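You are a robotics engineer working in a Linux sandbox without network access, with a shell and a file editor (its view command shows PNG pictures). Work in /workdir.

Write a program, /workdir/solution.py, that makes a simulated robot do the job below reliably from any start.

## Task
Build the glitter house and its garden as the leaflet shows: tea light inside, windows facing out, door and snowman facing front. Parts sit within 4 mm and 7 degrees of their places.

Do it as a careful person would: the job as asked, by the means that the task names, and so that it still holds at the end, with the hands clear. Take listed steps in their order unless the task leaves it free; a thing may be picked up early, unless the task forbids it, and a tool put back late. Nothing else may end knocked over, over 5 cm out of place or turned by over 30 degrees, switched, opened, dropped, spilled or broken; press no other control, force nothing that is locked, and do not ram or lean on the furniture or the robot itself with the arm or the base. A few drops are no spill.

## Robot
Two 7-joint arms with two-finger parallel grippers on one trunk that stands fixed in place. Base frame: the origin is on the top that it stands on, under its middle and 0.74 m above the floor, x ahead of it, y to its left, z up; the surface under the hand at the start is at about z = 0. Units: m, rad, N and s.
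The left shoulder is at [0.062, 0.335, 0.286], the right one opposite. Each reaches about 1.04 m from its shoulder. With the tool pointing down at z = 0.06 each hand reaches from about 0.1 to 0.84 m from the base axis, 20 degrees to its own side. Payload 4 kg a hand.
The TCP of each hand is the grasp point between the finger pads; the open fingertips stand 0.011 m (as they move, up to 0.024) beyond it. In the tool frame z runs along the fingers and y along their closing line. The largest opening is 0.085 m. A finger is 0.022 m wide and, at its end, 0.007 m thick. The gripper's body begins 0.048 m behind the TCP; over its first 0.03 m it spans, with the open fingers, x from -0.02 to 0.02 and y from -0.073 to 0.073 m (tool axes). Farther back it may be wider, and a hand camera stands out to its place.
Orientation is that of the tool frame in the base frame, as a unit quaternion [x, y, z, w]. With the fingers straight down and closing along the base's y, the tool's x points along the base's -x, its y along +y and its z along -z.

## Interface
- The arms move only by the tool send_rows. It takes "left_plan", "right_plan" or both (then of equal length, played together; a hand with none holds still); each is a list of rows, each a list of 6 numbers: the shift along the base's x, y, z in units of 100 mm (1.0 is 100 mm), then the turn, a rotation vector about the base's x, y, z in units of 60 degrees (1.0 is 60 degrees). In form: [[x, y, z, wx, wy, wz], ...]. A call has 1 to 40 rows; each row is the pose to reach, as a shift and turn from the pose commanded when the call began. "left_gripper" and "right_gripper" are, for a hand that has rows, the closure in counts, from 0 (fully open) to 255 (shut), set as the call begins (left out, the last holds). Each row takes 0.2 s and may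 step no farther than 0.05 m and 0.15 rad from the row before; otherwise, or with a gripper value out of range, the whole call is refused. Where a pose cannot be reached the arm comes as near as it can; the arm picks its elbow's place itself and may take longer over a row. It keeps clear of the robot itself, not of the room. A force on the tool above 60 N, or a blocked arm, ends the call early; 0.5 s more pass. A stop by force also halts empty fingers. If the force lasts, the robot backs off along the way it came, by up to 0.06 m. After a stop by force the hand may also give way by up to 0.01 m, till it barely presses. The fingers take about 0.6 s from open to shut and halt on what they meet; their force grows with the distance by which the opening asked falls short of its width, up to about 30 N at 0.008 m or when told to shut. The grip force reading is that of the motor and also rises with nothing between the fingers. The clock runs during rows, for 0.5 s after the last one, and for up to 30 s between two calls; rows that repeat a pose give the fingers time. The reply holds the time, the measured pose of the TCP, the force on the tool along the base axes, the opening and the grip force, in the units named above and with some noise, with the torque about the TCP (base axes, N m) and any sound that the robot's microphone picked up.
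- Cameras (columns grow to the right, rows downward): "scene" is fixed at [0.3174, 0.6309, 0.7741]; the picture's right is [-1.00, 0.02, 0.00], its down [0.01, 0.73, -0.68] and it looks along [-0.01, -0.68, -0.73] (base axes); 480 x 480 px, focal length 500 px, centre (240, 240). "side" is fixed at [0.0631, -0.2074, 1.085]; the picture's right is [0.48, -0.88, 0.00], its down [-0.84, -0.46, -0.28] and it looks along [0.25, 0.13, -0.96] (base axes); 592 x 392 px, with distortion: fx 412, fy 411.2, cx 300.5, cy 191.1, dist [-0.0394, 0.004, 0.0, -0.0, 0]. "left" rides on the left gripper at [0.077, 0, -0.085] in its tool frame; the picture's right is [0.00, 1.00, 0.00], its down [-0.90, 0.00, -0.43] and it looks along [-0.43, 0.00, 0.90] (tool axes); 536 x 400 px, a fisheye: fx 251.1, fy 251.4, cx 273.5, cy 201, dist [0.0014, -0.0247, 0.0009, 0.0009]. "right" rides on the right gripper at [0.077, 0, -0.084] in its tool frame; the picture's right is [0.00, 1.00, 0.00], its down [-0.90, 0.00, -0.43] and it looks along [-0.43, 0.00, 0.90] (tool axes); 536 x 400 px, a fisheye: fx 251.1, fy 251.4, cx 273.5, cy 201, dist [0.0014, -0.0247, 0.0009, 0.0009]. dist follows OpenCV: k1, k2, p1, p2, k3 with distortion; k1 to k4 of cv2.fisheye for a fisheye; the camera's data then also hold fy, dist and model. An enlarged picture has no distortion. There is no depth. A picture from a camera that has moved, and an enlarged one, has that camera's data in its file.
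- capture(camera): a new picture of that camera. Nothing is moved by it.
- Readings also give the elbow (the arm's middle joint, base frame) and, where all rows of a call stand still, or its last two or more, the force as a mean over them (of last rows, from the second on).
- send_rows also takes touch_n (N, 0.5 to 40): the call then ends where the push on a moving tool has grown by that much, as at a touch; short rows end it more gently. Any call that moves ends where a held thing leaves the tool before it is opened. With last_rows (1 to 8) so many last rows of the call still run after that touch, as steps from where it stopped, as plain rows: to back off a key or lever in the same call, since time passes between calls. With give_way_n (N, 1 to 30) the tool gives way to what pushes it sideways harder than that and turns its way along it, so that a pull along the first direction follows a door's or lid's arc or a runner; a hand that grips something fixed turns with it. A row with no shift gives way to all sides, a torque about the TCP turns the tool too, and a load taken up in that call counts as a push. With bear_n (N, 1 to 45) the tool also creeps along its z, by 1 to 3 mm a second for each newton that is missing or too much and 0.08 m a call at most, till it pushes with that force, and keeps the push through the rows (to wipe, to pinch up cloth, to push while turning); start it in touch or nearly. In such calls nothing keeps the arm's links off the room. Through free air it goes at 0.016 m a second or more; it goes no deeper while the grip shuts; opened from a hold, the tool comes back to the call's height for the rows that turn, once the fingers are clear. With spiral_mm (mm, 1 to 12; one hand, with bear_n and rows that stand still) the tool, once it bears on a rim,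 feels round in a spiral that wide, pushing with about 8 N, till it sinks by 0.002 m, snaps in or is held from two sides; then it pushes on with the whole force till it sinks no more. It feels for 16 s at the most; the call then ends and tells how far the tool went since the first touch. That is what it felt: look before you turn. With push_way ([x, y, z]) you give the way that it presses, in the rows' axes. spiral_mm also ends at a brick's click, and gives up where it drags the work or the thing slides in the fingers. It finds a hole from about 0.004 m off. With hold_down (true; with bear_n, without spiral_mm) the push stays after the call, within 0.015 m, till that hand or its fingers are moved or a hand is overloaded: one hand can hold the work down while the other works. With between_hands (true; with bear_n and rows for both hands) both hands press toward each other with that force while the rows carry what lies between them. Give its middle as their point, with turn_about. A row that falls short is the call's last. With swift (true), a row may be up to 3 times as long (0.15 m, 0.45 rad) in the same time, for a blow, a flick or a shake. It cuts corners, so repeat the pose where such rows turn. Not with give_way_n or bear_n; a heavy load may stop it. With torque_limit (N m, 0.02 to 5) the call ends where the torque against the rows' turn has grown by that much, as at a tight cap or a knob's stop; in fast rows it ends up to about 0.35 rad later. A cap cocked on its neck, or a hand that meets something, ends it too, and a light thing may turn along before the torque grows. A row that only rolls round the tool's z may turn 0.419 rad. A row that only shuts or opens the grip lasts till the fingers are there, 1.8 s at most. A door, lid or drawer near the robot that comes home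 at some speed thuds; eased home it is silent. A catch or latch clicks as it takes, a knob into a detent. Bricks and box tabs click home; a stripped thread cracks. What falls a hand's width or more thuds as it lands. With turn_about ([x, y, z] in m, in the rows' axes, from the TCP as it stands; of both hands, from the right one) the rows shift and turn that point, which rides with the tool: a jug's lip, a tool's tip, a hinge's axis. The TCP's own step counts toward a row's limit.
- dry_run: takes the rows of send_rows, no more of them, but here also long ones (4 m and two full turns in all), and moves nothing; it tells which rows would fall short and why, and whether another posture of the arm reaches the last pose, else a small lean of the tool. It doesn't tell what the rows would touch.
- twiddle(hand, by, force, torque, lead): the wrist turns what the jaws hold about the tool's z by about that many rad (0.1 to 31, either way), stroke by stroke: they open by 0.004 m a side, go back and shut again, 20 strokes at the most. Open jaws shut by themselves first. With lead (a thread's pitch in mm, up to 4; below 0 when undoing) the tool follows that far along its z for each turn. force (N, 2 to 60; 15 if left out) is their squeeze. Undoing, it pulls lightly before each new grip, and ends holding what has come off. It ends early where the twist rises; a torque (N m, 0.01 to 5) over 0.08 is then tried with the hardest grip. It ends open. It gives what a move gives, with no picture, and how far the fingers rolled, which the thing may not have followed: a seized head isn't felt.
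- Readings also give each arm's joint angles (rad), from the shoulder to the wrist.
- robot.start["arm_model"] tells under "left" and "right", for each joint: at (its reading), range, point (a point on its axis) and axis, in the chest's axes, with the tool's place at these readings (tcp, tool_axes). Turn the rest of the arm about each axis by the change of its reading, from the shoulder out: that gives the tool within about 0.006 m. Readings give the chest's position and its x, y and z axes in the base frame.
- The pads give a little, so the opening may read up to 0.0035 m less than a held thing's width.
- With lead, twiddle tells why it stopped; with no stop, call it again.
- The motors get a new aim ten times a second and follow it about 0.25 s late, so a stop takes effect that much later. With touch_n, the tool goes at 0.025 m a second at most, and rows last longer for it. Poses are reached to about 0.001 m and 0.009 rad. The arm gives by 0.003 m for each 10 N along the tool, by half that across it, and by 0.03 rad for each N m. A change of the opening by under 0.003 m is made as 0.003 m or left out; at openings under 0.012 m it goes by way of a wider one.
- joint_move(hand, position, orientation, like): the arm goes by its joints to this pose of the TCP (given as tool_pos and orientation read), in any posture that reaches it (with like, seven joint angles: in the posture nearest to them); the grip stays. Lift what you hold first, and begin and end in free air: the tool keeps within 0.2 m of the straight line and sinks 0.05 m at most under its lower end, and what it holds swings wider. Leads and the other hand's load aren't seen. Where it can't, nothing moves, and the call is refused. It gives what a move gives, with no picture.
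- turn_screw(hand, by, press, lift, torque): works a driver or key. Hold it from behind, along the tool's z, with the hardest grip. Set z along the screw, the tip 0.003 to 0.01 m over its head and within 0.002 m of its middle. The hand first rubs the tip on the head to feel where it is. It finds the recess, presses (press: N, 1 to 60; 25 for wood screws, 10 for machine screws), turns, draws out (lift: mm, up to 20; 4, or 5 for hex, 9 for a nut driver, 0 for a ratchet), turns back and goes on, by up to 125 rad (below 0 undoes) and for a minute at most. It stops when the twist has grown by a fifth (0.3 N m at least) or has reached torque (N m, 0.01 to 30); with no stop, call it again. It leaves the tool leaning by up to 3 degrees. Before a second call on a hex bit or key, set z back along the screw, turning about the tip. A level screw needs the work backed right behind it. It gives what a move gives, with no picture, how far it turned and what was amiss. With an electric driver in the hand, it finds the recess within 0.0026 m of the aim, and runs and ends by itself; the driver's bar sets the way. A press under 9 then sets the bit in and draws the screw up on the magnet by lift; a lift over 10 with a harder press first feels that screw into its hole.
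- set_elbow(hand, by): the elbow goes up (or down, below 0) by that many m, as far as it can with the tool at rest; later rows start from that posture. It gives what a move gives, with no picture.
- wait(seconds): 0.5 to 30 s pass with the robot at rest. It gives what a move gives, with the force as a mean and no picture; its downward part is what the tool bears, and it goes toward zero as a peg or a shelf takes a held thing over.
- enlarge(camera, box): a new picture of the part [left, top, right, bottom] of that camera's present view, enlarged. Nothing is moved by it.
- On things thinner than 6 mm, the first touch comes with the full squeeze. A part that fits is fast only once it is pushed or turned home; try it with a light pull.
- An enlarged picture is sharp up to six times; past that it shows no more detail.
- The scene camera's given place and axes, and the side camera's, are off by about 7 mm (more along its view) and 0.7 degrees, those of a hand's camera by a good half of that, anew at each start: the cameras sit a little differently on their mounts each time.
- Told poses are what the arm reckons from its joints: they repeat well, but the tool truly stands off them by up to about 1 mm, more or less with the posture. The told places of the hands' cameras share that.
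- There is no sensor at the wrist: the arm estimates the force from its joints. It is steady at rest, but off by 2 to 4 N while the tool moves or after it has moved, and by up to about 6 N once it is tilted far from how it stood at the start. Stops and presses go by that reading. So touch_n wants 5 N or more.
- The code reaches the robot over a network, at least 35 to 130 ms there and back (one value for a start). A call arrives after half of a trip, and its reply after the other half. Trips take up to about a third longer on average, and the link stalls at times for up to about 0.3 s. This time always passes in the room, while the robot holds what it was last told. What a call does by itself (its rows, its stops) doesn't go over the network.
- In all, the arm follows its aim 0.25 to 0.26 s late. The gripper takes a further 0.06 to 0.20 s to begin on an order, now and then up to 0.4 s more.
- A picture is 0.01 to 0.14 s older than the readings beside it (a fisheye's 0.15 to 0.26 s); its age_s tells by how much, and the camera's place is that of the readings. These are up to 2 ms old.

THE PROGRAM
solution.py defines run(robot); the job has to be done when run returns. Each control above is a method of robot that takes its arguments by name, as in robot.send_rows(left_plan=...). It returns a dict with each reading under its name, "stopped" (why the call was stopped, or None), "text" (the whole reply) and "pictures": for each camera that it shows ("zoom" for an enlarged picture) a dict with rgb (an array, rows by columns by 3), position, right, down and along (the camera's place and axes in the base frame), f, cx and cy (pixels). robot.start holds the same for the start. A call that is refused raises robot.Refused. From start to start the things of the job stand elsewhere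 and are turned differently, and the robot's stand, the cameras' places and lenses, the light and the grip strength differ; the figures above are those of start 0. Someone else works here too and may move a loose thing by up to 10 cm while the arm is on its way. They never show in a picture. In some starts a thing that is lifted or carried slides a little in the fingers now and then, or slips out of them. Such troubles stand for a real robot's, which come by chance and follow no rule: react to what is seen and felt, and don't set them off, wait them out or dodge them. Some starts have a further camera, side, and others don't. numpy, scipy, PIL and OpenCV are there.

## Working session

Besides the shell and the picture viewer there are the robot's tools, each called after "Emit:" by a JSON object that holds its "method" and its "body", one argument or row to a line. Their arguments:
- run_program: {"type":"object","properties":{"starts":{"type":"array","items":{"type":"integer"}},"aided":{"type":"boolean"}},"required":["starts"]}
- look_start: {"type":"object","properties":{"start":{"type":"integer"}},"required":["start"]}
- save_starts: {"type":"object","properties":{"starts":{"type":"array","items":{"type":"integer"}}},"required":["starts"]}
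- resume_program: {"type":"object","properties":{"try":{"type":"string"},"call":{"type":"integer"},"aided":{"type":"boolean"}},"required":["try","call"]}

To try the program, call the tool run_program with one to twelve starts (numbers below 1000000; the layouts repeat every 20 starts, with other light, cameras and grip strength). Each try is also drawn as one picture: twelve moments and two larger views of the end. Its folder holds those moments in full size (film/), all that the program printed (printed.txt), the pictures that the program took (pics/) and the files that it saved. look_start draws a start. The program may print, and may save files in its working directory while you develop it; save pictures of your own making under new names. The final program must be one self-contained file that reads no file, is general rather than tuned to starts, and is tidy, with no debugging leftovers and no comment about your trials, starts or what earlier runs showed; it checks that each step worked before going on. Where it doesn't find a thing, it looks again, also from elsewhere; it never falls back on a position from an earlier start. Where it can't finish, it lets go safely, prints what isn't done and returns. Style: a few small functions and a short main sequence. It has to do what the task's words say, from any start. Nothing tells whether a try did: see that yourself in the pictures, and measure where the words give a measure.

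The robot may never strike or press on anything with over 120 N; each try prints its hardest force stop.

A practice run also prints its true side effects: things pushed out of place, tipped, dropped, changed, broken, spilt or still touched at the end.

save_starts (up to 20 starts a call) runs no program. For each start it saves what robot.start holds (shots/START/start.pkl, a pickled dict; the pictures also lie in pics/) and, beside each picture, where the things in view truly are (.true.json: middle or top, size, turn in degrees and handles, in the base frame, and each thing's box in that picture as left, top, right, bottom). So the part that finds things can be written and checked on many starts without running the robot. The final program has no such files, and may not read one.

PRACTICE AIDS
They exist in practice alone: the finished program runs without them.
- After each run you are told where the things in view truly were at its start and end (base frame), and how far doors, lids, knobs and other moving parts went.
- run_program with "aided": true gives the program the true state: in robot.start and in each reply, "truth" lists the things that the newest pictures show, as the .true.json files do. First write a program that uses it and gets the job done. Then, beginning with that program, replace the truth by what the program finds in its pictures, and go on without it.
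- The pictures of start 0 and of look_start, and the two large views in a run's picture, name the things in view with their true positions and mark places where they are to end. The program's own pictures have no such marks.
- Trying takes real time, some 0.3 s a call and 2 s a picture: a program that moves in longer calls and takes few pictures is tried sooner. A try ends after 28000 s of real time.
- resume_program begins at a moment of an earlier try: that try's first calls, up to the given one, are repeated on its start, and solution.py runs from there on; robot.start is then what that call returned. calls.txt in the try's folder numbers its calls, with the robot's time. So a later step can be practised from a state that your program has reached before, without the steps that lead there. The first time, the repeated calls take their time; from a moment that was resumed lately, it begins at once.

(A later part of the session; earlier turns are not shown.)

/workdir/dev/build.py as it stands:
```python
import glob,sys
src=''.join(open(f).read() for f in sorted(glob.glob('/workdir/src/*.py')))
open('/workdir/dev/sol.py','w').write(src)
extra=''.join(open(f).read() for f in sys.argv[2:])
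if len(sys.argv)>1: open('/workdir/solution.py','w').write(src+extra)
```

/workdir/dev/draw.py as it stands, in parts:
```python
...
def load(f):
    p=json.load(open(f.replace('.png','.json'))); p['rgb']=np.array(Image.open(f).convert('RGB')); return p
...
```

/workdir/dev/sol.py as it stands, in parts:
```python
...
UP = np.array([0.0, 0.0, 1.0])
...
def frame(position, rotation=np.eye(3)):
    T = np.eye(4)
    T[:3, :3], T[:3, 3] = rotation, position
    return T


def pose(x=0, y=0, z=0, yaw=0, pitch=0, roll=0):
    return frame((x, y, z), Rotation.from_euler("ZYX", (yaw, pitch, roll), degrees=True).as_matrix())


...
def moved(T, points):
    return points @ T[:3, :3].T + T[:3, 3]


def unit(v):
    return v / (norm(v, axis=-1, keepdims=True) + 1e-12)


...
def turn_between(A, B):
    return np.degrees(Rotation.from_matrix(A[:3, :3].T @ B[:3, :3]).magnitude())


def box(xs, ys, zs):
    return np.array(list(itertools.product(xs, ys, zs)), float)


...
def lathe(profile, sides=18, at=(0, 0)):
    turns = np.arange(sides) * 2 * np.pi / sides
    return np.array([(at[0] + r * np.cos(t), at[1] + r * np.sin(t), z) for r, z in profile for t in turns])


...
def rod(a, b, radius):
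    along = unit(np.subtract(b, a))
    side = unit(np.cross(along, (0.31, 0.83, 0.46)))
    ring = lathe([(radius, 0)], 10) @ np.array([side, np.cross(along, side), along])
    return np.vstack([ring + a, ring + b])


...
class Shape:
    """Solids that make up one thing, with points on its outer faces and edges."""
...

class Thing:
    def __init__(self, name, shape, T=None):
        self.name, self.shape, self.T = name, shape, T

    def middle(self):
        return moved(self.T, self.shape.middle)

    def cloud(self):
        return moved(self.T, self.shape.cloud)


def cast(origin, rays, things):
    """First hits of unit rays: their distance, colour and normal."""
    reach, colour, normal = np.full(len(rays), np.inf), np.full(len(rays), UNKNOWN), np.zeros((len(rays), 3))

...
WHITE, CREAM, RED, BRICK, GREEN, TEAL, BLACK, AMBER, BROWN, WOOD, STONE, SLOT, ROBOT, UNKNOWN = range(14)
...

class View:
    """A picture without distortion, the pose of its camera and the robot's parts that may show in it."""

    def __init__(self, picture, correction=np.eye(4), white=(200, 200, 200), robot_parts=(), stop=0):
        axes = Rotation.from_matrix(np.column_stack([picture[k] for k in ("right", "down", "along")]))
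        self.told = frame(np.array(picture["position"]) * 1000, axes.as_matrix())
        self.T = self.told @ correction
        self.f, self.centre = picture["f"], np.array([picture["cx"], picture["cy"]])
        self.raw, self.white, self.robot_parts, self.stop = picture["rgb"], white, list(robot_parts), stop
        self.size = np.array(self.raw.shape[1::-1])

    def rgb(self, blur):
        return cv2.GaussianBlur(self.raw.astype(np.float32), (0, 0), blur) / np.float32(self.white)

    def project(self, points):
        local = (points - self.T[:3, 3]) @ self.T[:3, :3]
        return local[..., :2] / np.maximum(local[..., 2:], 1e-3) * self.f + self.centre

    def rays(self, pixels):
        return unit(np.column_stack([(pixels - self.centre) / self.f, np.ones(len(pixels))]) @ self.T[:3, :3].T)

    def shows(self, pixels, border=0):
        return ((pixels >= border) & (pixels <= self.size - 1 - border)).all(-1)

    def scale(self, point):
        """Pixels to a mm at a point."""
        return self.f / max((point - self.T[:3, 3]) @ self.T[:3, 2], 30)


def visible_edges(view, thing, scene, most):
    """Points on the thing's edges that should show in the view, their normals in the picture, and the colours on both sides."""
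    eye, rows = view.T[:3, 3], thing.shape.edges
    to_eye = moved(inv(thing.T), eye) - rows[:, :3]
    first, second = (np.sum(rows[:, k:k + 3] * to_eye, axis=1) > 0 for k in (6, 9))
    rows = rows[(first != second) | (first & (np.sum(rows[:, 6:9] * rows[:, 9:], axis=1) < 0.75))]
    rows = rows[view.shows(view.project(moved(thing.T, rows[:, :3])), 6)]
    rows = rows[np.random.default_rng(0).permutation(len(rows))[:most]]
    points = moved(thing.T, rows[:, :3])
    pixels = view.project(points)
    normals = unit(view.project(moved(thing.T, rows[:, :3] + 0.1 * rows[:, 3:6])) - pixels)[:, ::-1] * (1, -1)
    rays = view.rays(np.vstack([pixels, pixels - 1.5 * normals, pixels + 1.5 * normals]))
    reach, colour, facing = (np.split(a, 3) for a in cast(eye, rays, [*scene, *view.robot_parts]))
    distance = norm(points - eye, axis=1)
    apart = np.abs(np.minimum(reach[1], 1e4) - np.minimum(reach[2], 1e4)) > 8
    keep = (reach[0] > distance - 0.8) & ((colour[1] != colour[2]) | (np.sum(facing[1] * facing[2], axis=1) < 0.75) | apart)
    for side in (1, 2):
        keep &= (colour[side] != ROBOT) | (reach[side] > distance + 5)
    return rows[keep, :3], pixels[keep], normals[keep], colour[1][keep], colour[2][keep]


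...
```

View /workdir/pics/t.png

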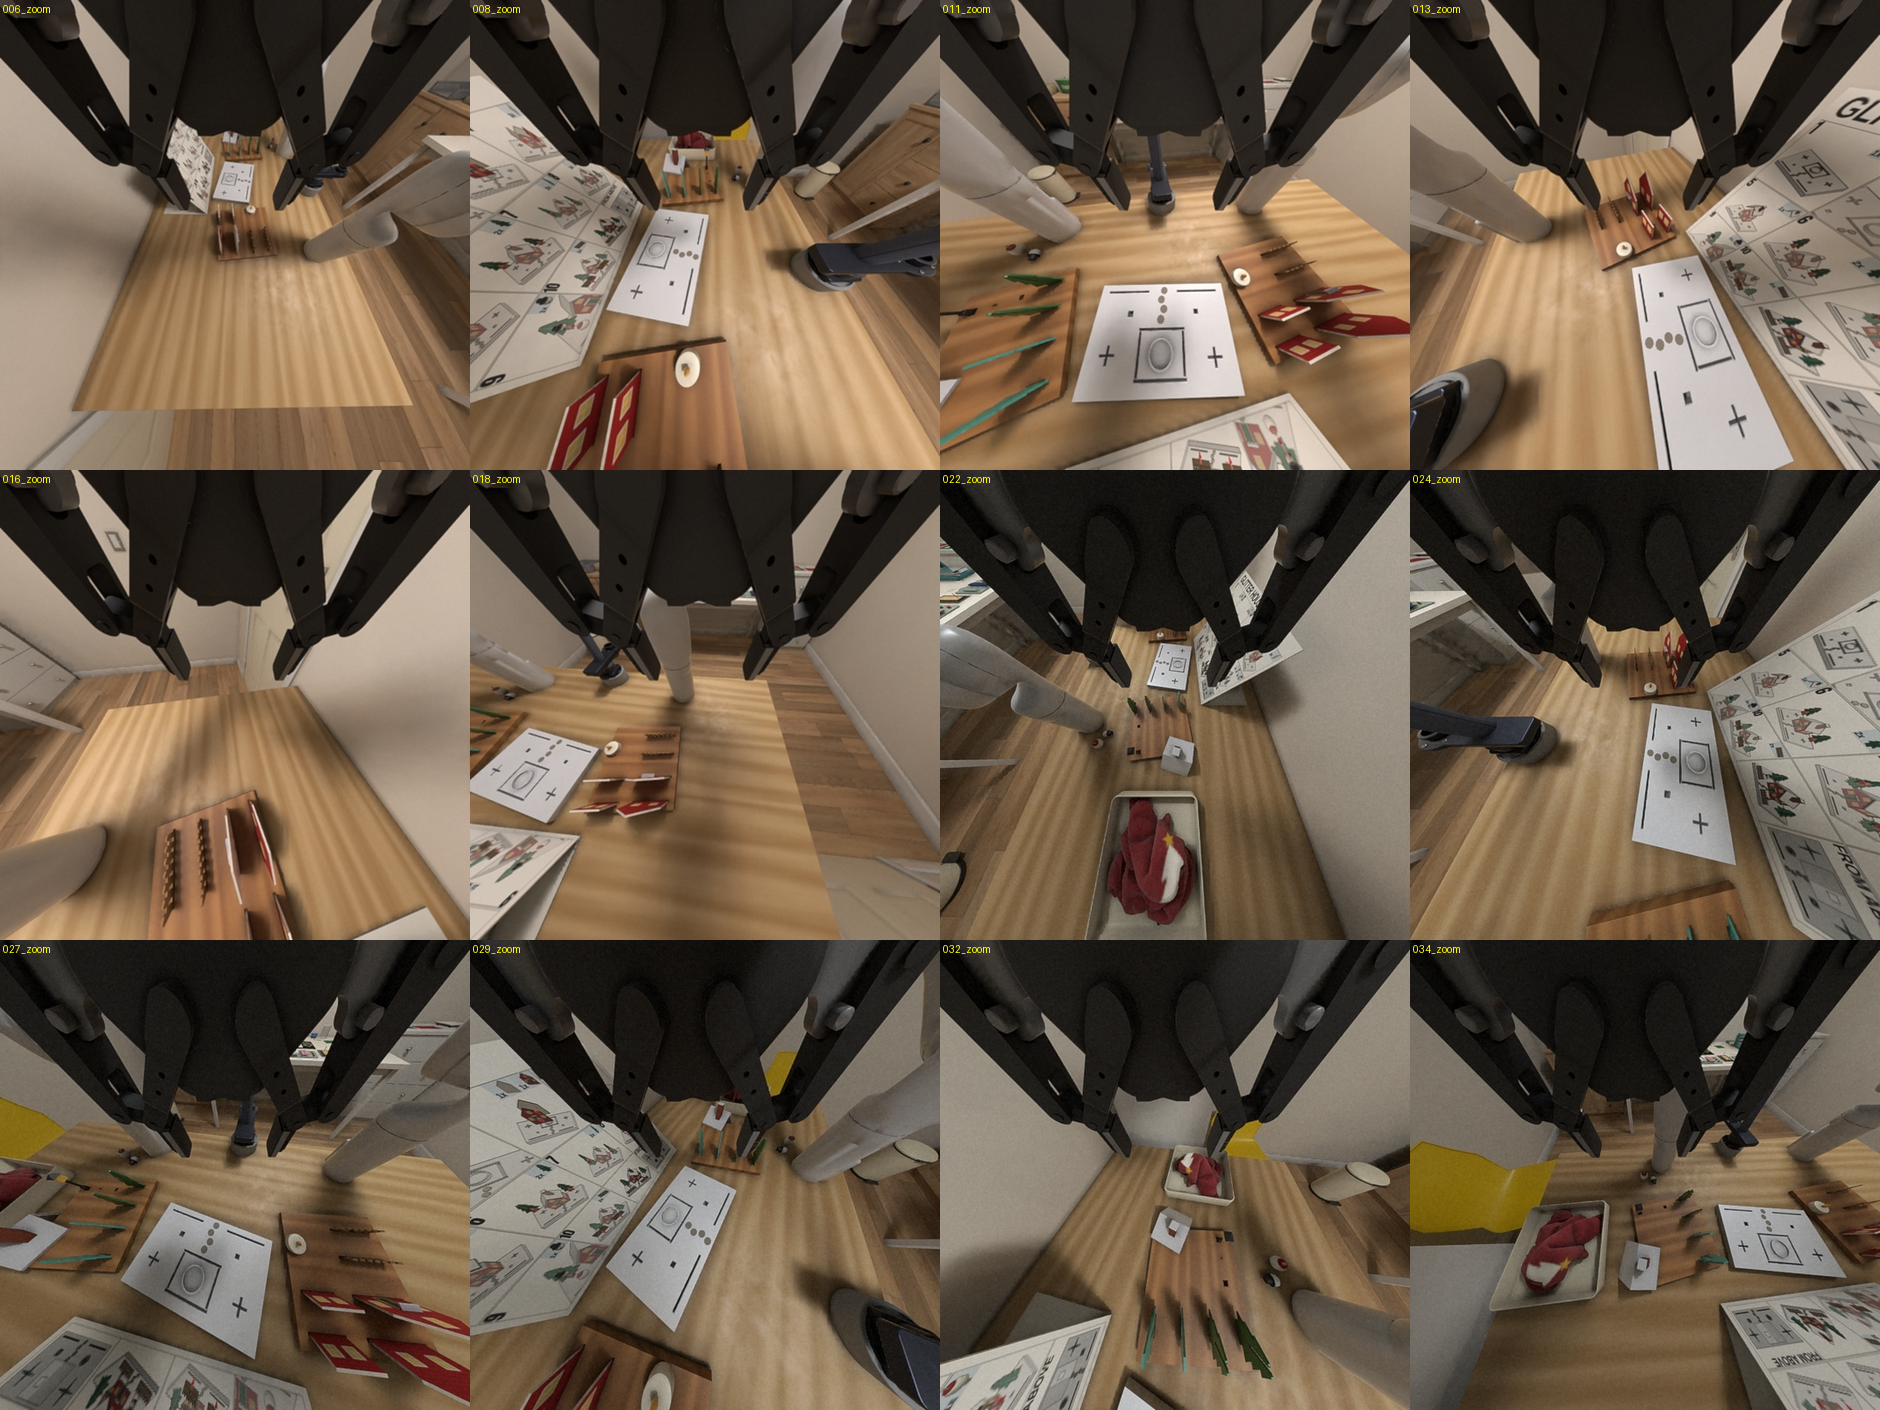

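```bash
cd /workdir
python3 - <<'E'
import re
p='src/a_geometry.py'; s=open(p).read()
s=s.replace('''class Thing:
    def __init__(self, name, shape, T=None):
        self.name, self.shape, self.T = name, shape, T

''','''class Thing:
    """A shape at a pose, T, which is None while unknown. It moves along with its carrier."""

    def __init__(self, name, shape, T=None, carrier=None):
        self.name, self.shape = name, shape
        self.put(T, carrier)

    def put(self, T, carrier=None):
        self.carrier, self.local = carrier, T if carrier is None else inv(carrier.T) @ T

    T = property(lambda self: self.local if self.carrier is None else self.carrier.T @ self.local,
                 lambda self, T: self.put(T, self.carrier))

''')
open(p,'w').write(s)
p='src/c_vision.py'; s=open(p).read()
a=s.index('class View:'); b=s.index('def visible_edges')
s=s[:a]+'''class View:
    """An enlarged picture, the pose of its camera (in the axes of the hand) and the robot's parts that may show in it."""

    def __init__(self, picture, arm, robot_parts):
        self.told = frame(np.array(picture["position"]) * 1000, arm.T[:3, :3])
        self.axes = arm.T[:3, :3].T @ camera_axes(picture)
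        self.T, self.arm, self.robot_parts = self.told @ arm.correction, arm, robot_parts
        self.raw, self.f, self.centre = picture["rgb"], picture["f"], np.array([picture["cx"], picture["cy"]])
        self.size = np.array(self.raw.shape[1::-1])

    def rgb(self, blur):
        return cv2.GaussianBlur(self.raw.astype(np.float32), (0, 0), blur) / np.float32(self.arm.white)

    def project(self, points):
        local = (points - self.T[:3, 3]) @ (self.T[:3, :3] @ self.axes)
        return local[..., :2] / np.maximum(local[..., 2:], 1e-3) * self.f + self.centre

    def rays(self, pixels):
        return unit(np.column_stack([(pixels - self.centre) / self.f, np.ones(len(pixels))]) @ (self.T[:3, :3] @ self.axes).T)

    def shows(self, pixels, border=0):
        return ((pixels >= border) & (pixels <= self.size - 1 - border)).all(-1)

    def scale(self, point):
        """Pixels to a mm at a point."""
        return self.f / norm(point - self.T[:3, 3])


def camera_axes(picture):
    return Rotation.from_matrix(np.column_stack([picture[k] for k in ("right", "down", "along")])).as_matrix()


'''+s[b:]
open(p,'w').write(s)
E
cat > src/d_robot.py <<'E'

# ---------------------------------------------------------------- the robot

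DOWN = pose(pitch=180)
UPPER_ARM, FOREARM, WRIST, OPEN = 420.0, 314.0, 310.0, 85.6


def fingertip(gap):
    """How far the fingers reach beyond the TCP."""
    return 24.5 - 57.15 + np.sqrt(57.15 ** 2 - (gap / 2 - 6) ** 2)


@lru_cache(None)
def hand_shape(gap):
    inner, tip, knuckle = gap / 2, fingertip(gap), 62 + gap * 0.155

    def level(z, half_width, y0, y1):
        return box((-half_width, half_width), (y0, y1), (z,))

    finger = [np.vstack([level(tip, 11, inner, inner + 7), level(tip - 6.5, 11.5, inner, inner + 12.5),
                         level(tip - 39, 12.5, inner, inner + 12.5)]),
              np.vstack([level(tip - 39, 19, inner + 1, inner + 18), level(tip - 46, 19, inner, inner + 31), level(-60, 19, 5, 25)]),
              np.vstack([level(tip - 46, 14, inner + 10, inner + 31), level(gap * 0.3 - 60, 14, knuckle - 15, knuckle),
                         level(-92, 14, 20, knuckle), level(-110, 14, 20, 40)])]
    body = [np.vstack([level(-48, 19, -20, 20), level(-97, 32, -38, 38)]), lathe([(39, -97), (39, -135), (47, -160), (47, -350)], 12),
            box((-56, -30), (-16, 16), (-121, -82)), box((30, 88), (-15, 15), (-125, -89)), box((30, 82), (-46, 46), (-172, -133))]
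    return Shape([(ROBOT, p) for p in finger + [f * (1, -1, 1) for f in finger] + body], 14)


def tool_pose(x, y, z, yaw, pitch):
    """At yaw 0 the hand's camera looks away from the robot; pitch lifts its gaze."""
    return pose(x, y, z, yaw, -pitch) @ DOWN


class Arm:
    """One arm with its gripper and camera."""

    def __init__(self, robot, side):
        self.robot, self.side, self.sign = robot, side, 1 if side == "left" else -1
        self.shoulder = np.add(robot.start["chest position"], robot.start["arm_model"][side]["point"][1]) * 1000
        self.read(robot.start)
        self.lens = robot.start["pictures"][side]
        self.mount = inv(self.T) @ frame(np.array(self.lens["position"]) * 1000, camera_axes(self.lens))
        self.correction, self.white = np.eye(4), np.full(3, 200.0)

    def read(self, reply):
        position, turn, gap, elbow = (np.array(reply[f"{self.side}_{k}"]) for k in ("tool_pos", "orientation", "finger_gap", "elbow"))
        self.T = frame(position * 1000, Rotation.from_quat(turn).as_matrix())
        self.gap, self.elbow = float(np.clip(gap * 1000, 0, OPEN)), elbow * 1000
        return reply["stopped"]

    def parts(self):
        wrist = moved(self.T, -WRIST * UP)
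        links = Shape([(ROBOT, rod(wrist, self.elbow, 48)), (ROBOT, rod(self.elbow, self.shoulder, 55))], 30)
        return [Thing("hand", hand_shape(round(self.gap)), self.T), Thing("links", links, np.eye(4))]

    def rows(self, poses):
        rows, turn = [], np.zeros(3)
        for T in poses:
            short = Rotation.from_matrix(T[:3, :3] @ self.T[:3, :3].T).as_rotvec()
            turn = min(short, short - 2 * np.pi * unit(short), key=lambda way: norm(way - turn))
            rows.append([*((T[:3, 3] - self.T[:3, 3]) / 100).tolist(), *(turn * 3 / np.pi).tolist()])
        return {f"{self.side}_plan": rows}

    def follow(self, poses, gap=None, **options):
        """Moves through the poses and rests at the last. Returns why it stopped early, if it did."""
        poses = [*poses, poses[-1]]
        if gap is not None:
            options[f"{self.side}_gripper"] = int(np.clip(round(255 * (1 - gap / OPEN)), 0, 255))
        while poses:
            count = next((k for k, T in enumerate(poses) if k == 40 or turn_between(self.T, T) > 170), len(poses))
            stopped = self.read(self.robot.send_rows(**self.rows(poses[:count]), **options))
            if stopped:
                return stopped
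            if norm(self.T[:3, 3] - poses[count - 1][:3, 3]) > 5 or turn_between(self.T, poses[count - 1]) > 4:
                return "the arm fell short"
            poses = poses[count:]
        return None

    def home(self):
        return tool_pose(450, 400 * self.sign, 330, -90 * self.sign, 0)

    def reset_posture(self):
        T = self.home()
        self.read(self.robot.joint_move(hand=self.side, position=(T[:3, 3] / 1000).tolist(), like=[-0.17, 0.2, 0, 1.55, 0, 1.4, -1.4],
                                        orientation=Rotation.from_matrix(T[:3, :3]).as_quat().tolist()))

    def picture(self, point, radius):
        """An enlarged picture of what lies within the radius of a point."""
        x, y, z = moved(inv(self.T @ self.mount), point)
        half = np.clip(np.arctan2(radius, norm((x, y, z))) * self.lens["f"] / np.sqrt(2), 16, 130)
        centre = unit(np.array([x, y])) * np.arctan2(np.hypot(x, y), z) * self.lens["f"] + (self.lens["cx"], self.lens["cy"])
        centre = np.clip(centre, half, np.array(self.lens["rgb"].shape[1::-1]) - half)
        return self.robot.enlarge(camera=self.side, box=[int(v) for v in (*centre - half, *centre + half)])["pictures"]["zoom"]
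E
cat > dev/exp4.py <<'E'

def run(robot):
    import pickle
    log=[]
    arms=[Arm(robot,'left'),Arm(robot,'right')]
    for a in arms: a.reset_posture()
    for a in arms:
        w0=np.array([450,400,330,270,0.]); m=np.array([1,a.sign,1,a.sign,1])
        for k,w in enumerate(([450,400,330,270,0],[330,0,250,230,0],[220,30,250,140,10],[330,130,250,50,0],[330,470,300,110,0],[240,330,320,190,15],[450,400,330,270,0])):
            w=np.array(w,float); n=int(max(1,np.ceil(norm((w-w0)[:3])/48),np.ceil(norm((w-w0)[3:])/8.4)))
            Ts=[tool_pose(*((w0+(w-w0)*i/n)*m)) for i in range(1,n+1)]; w0=w
            st=a.follow(Ts)
            if st: print(a.side,k,st)
            if k<6:
                p=a.picture(moved(a.T@a.mount,np.array([0,-100,300.])),400)
                log.append((a.side,p,[(b.T,b.gap,b.elbow) for b in arms]))
        t=robot.wait(seconds=0.5)['t']; a.reset_posture(); r=robot.wait(seconds=0.5); print(round(r['t']-t,1),r[a.side+'_joint angles'],end=' ')
    pickle.dump((log,robot.start),open('log.pkl','wb'))
E
python3 dev/build.py x dev/exp4.py; python3 -c "
import sys; sys.path.insert(0,'dev')
import sol as S, pickle, time
class R: start=pickle.load(open('shots/0/start.pkl','rb'))
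a=S.Arm(R,'left'); t=time.time(); print(a.parts(),time.time()-t); print(a.mount, a.shoulder); print(a.rows([S.tool_pose(400,0,300,y,10) for y in (0,90,170,190,250)]))"
```

```text
[<sol.Thing object at 0x7faf7c5401a0>, <sol.Thing object at 0x7faf7c859810>] 0.03344225883483887
[[ 7.82517028e-04 -9.02452490e-01 -4.30788685e-01  7.77356218e+01]
 [ 9.99998935e-01  1.23685038e-03 -7.74585136e-04 -5.88728756e-01]
 [ 1.23184743e-03 -4.30787620e-01  9.02452497e-01 -8.37556356e+01]
 [ 0.00000000e+00  0.00000000e+00  0.00000000e+00  1.00000000e+00]] [ 61.9 335.  285.9]
{'left_plan': [[-0.5680000000000001, -0.579, 0.36099999999999965, 0.0003333230763827344, -0.16475658809298124, -0.0038099001967719665], [-0.5680000000000001, -0.579, 0.36099999999999965, 0.129561654044417, -0.1290384738112771, 1.4921351634841253], [-0.5680000000000001, -0.579, 0.36099999999999965, 0.24392287558038556, -0.02084331078683485, 2.819541453302209], [-0.5680000000000001, -0.579, 0.36099999999999965, 0.27235379142299476, 0.02438319065930977, 3.1503955762019076], [-0.5680000000000001, -0.579, 0.36099999999999965, 0.35659202757799907, 0.2507650913896588, 4.134983796234871]]}
```

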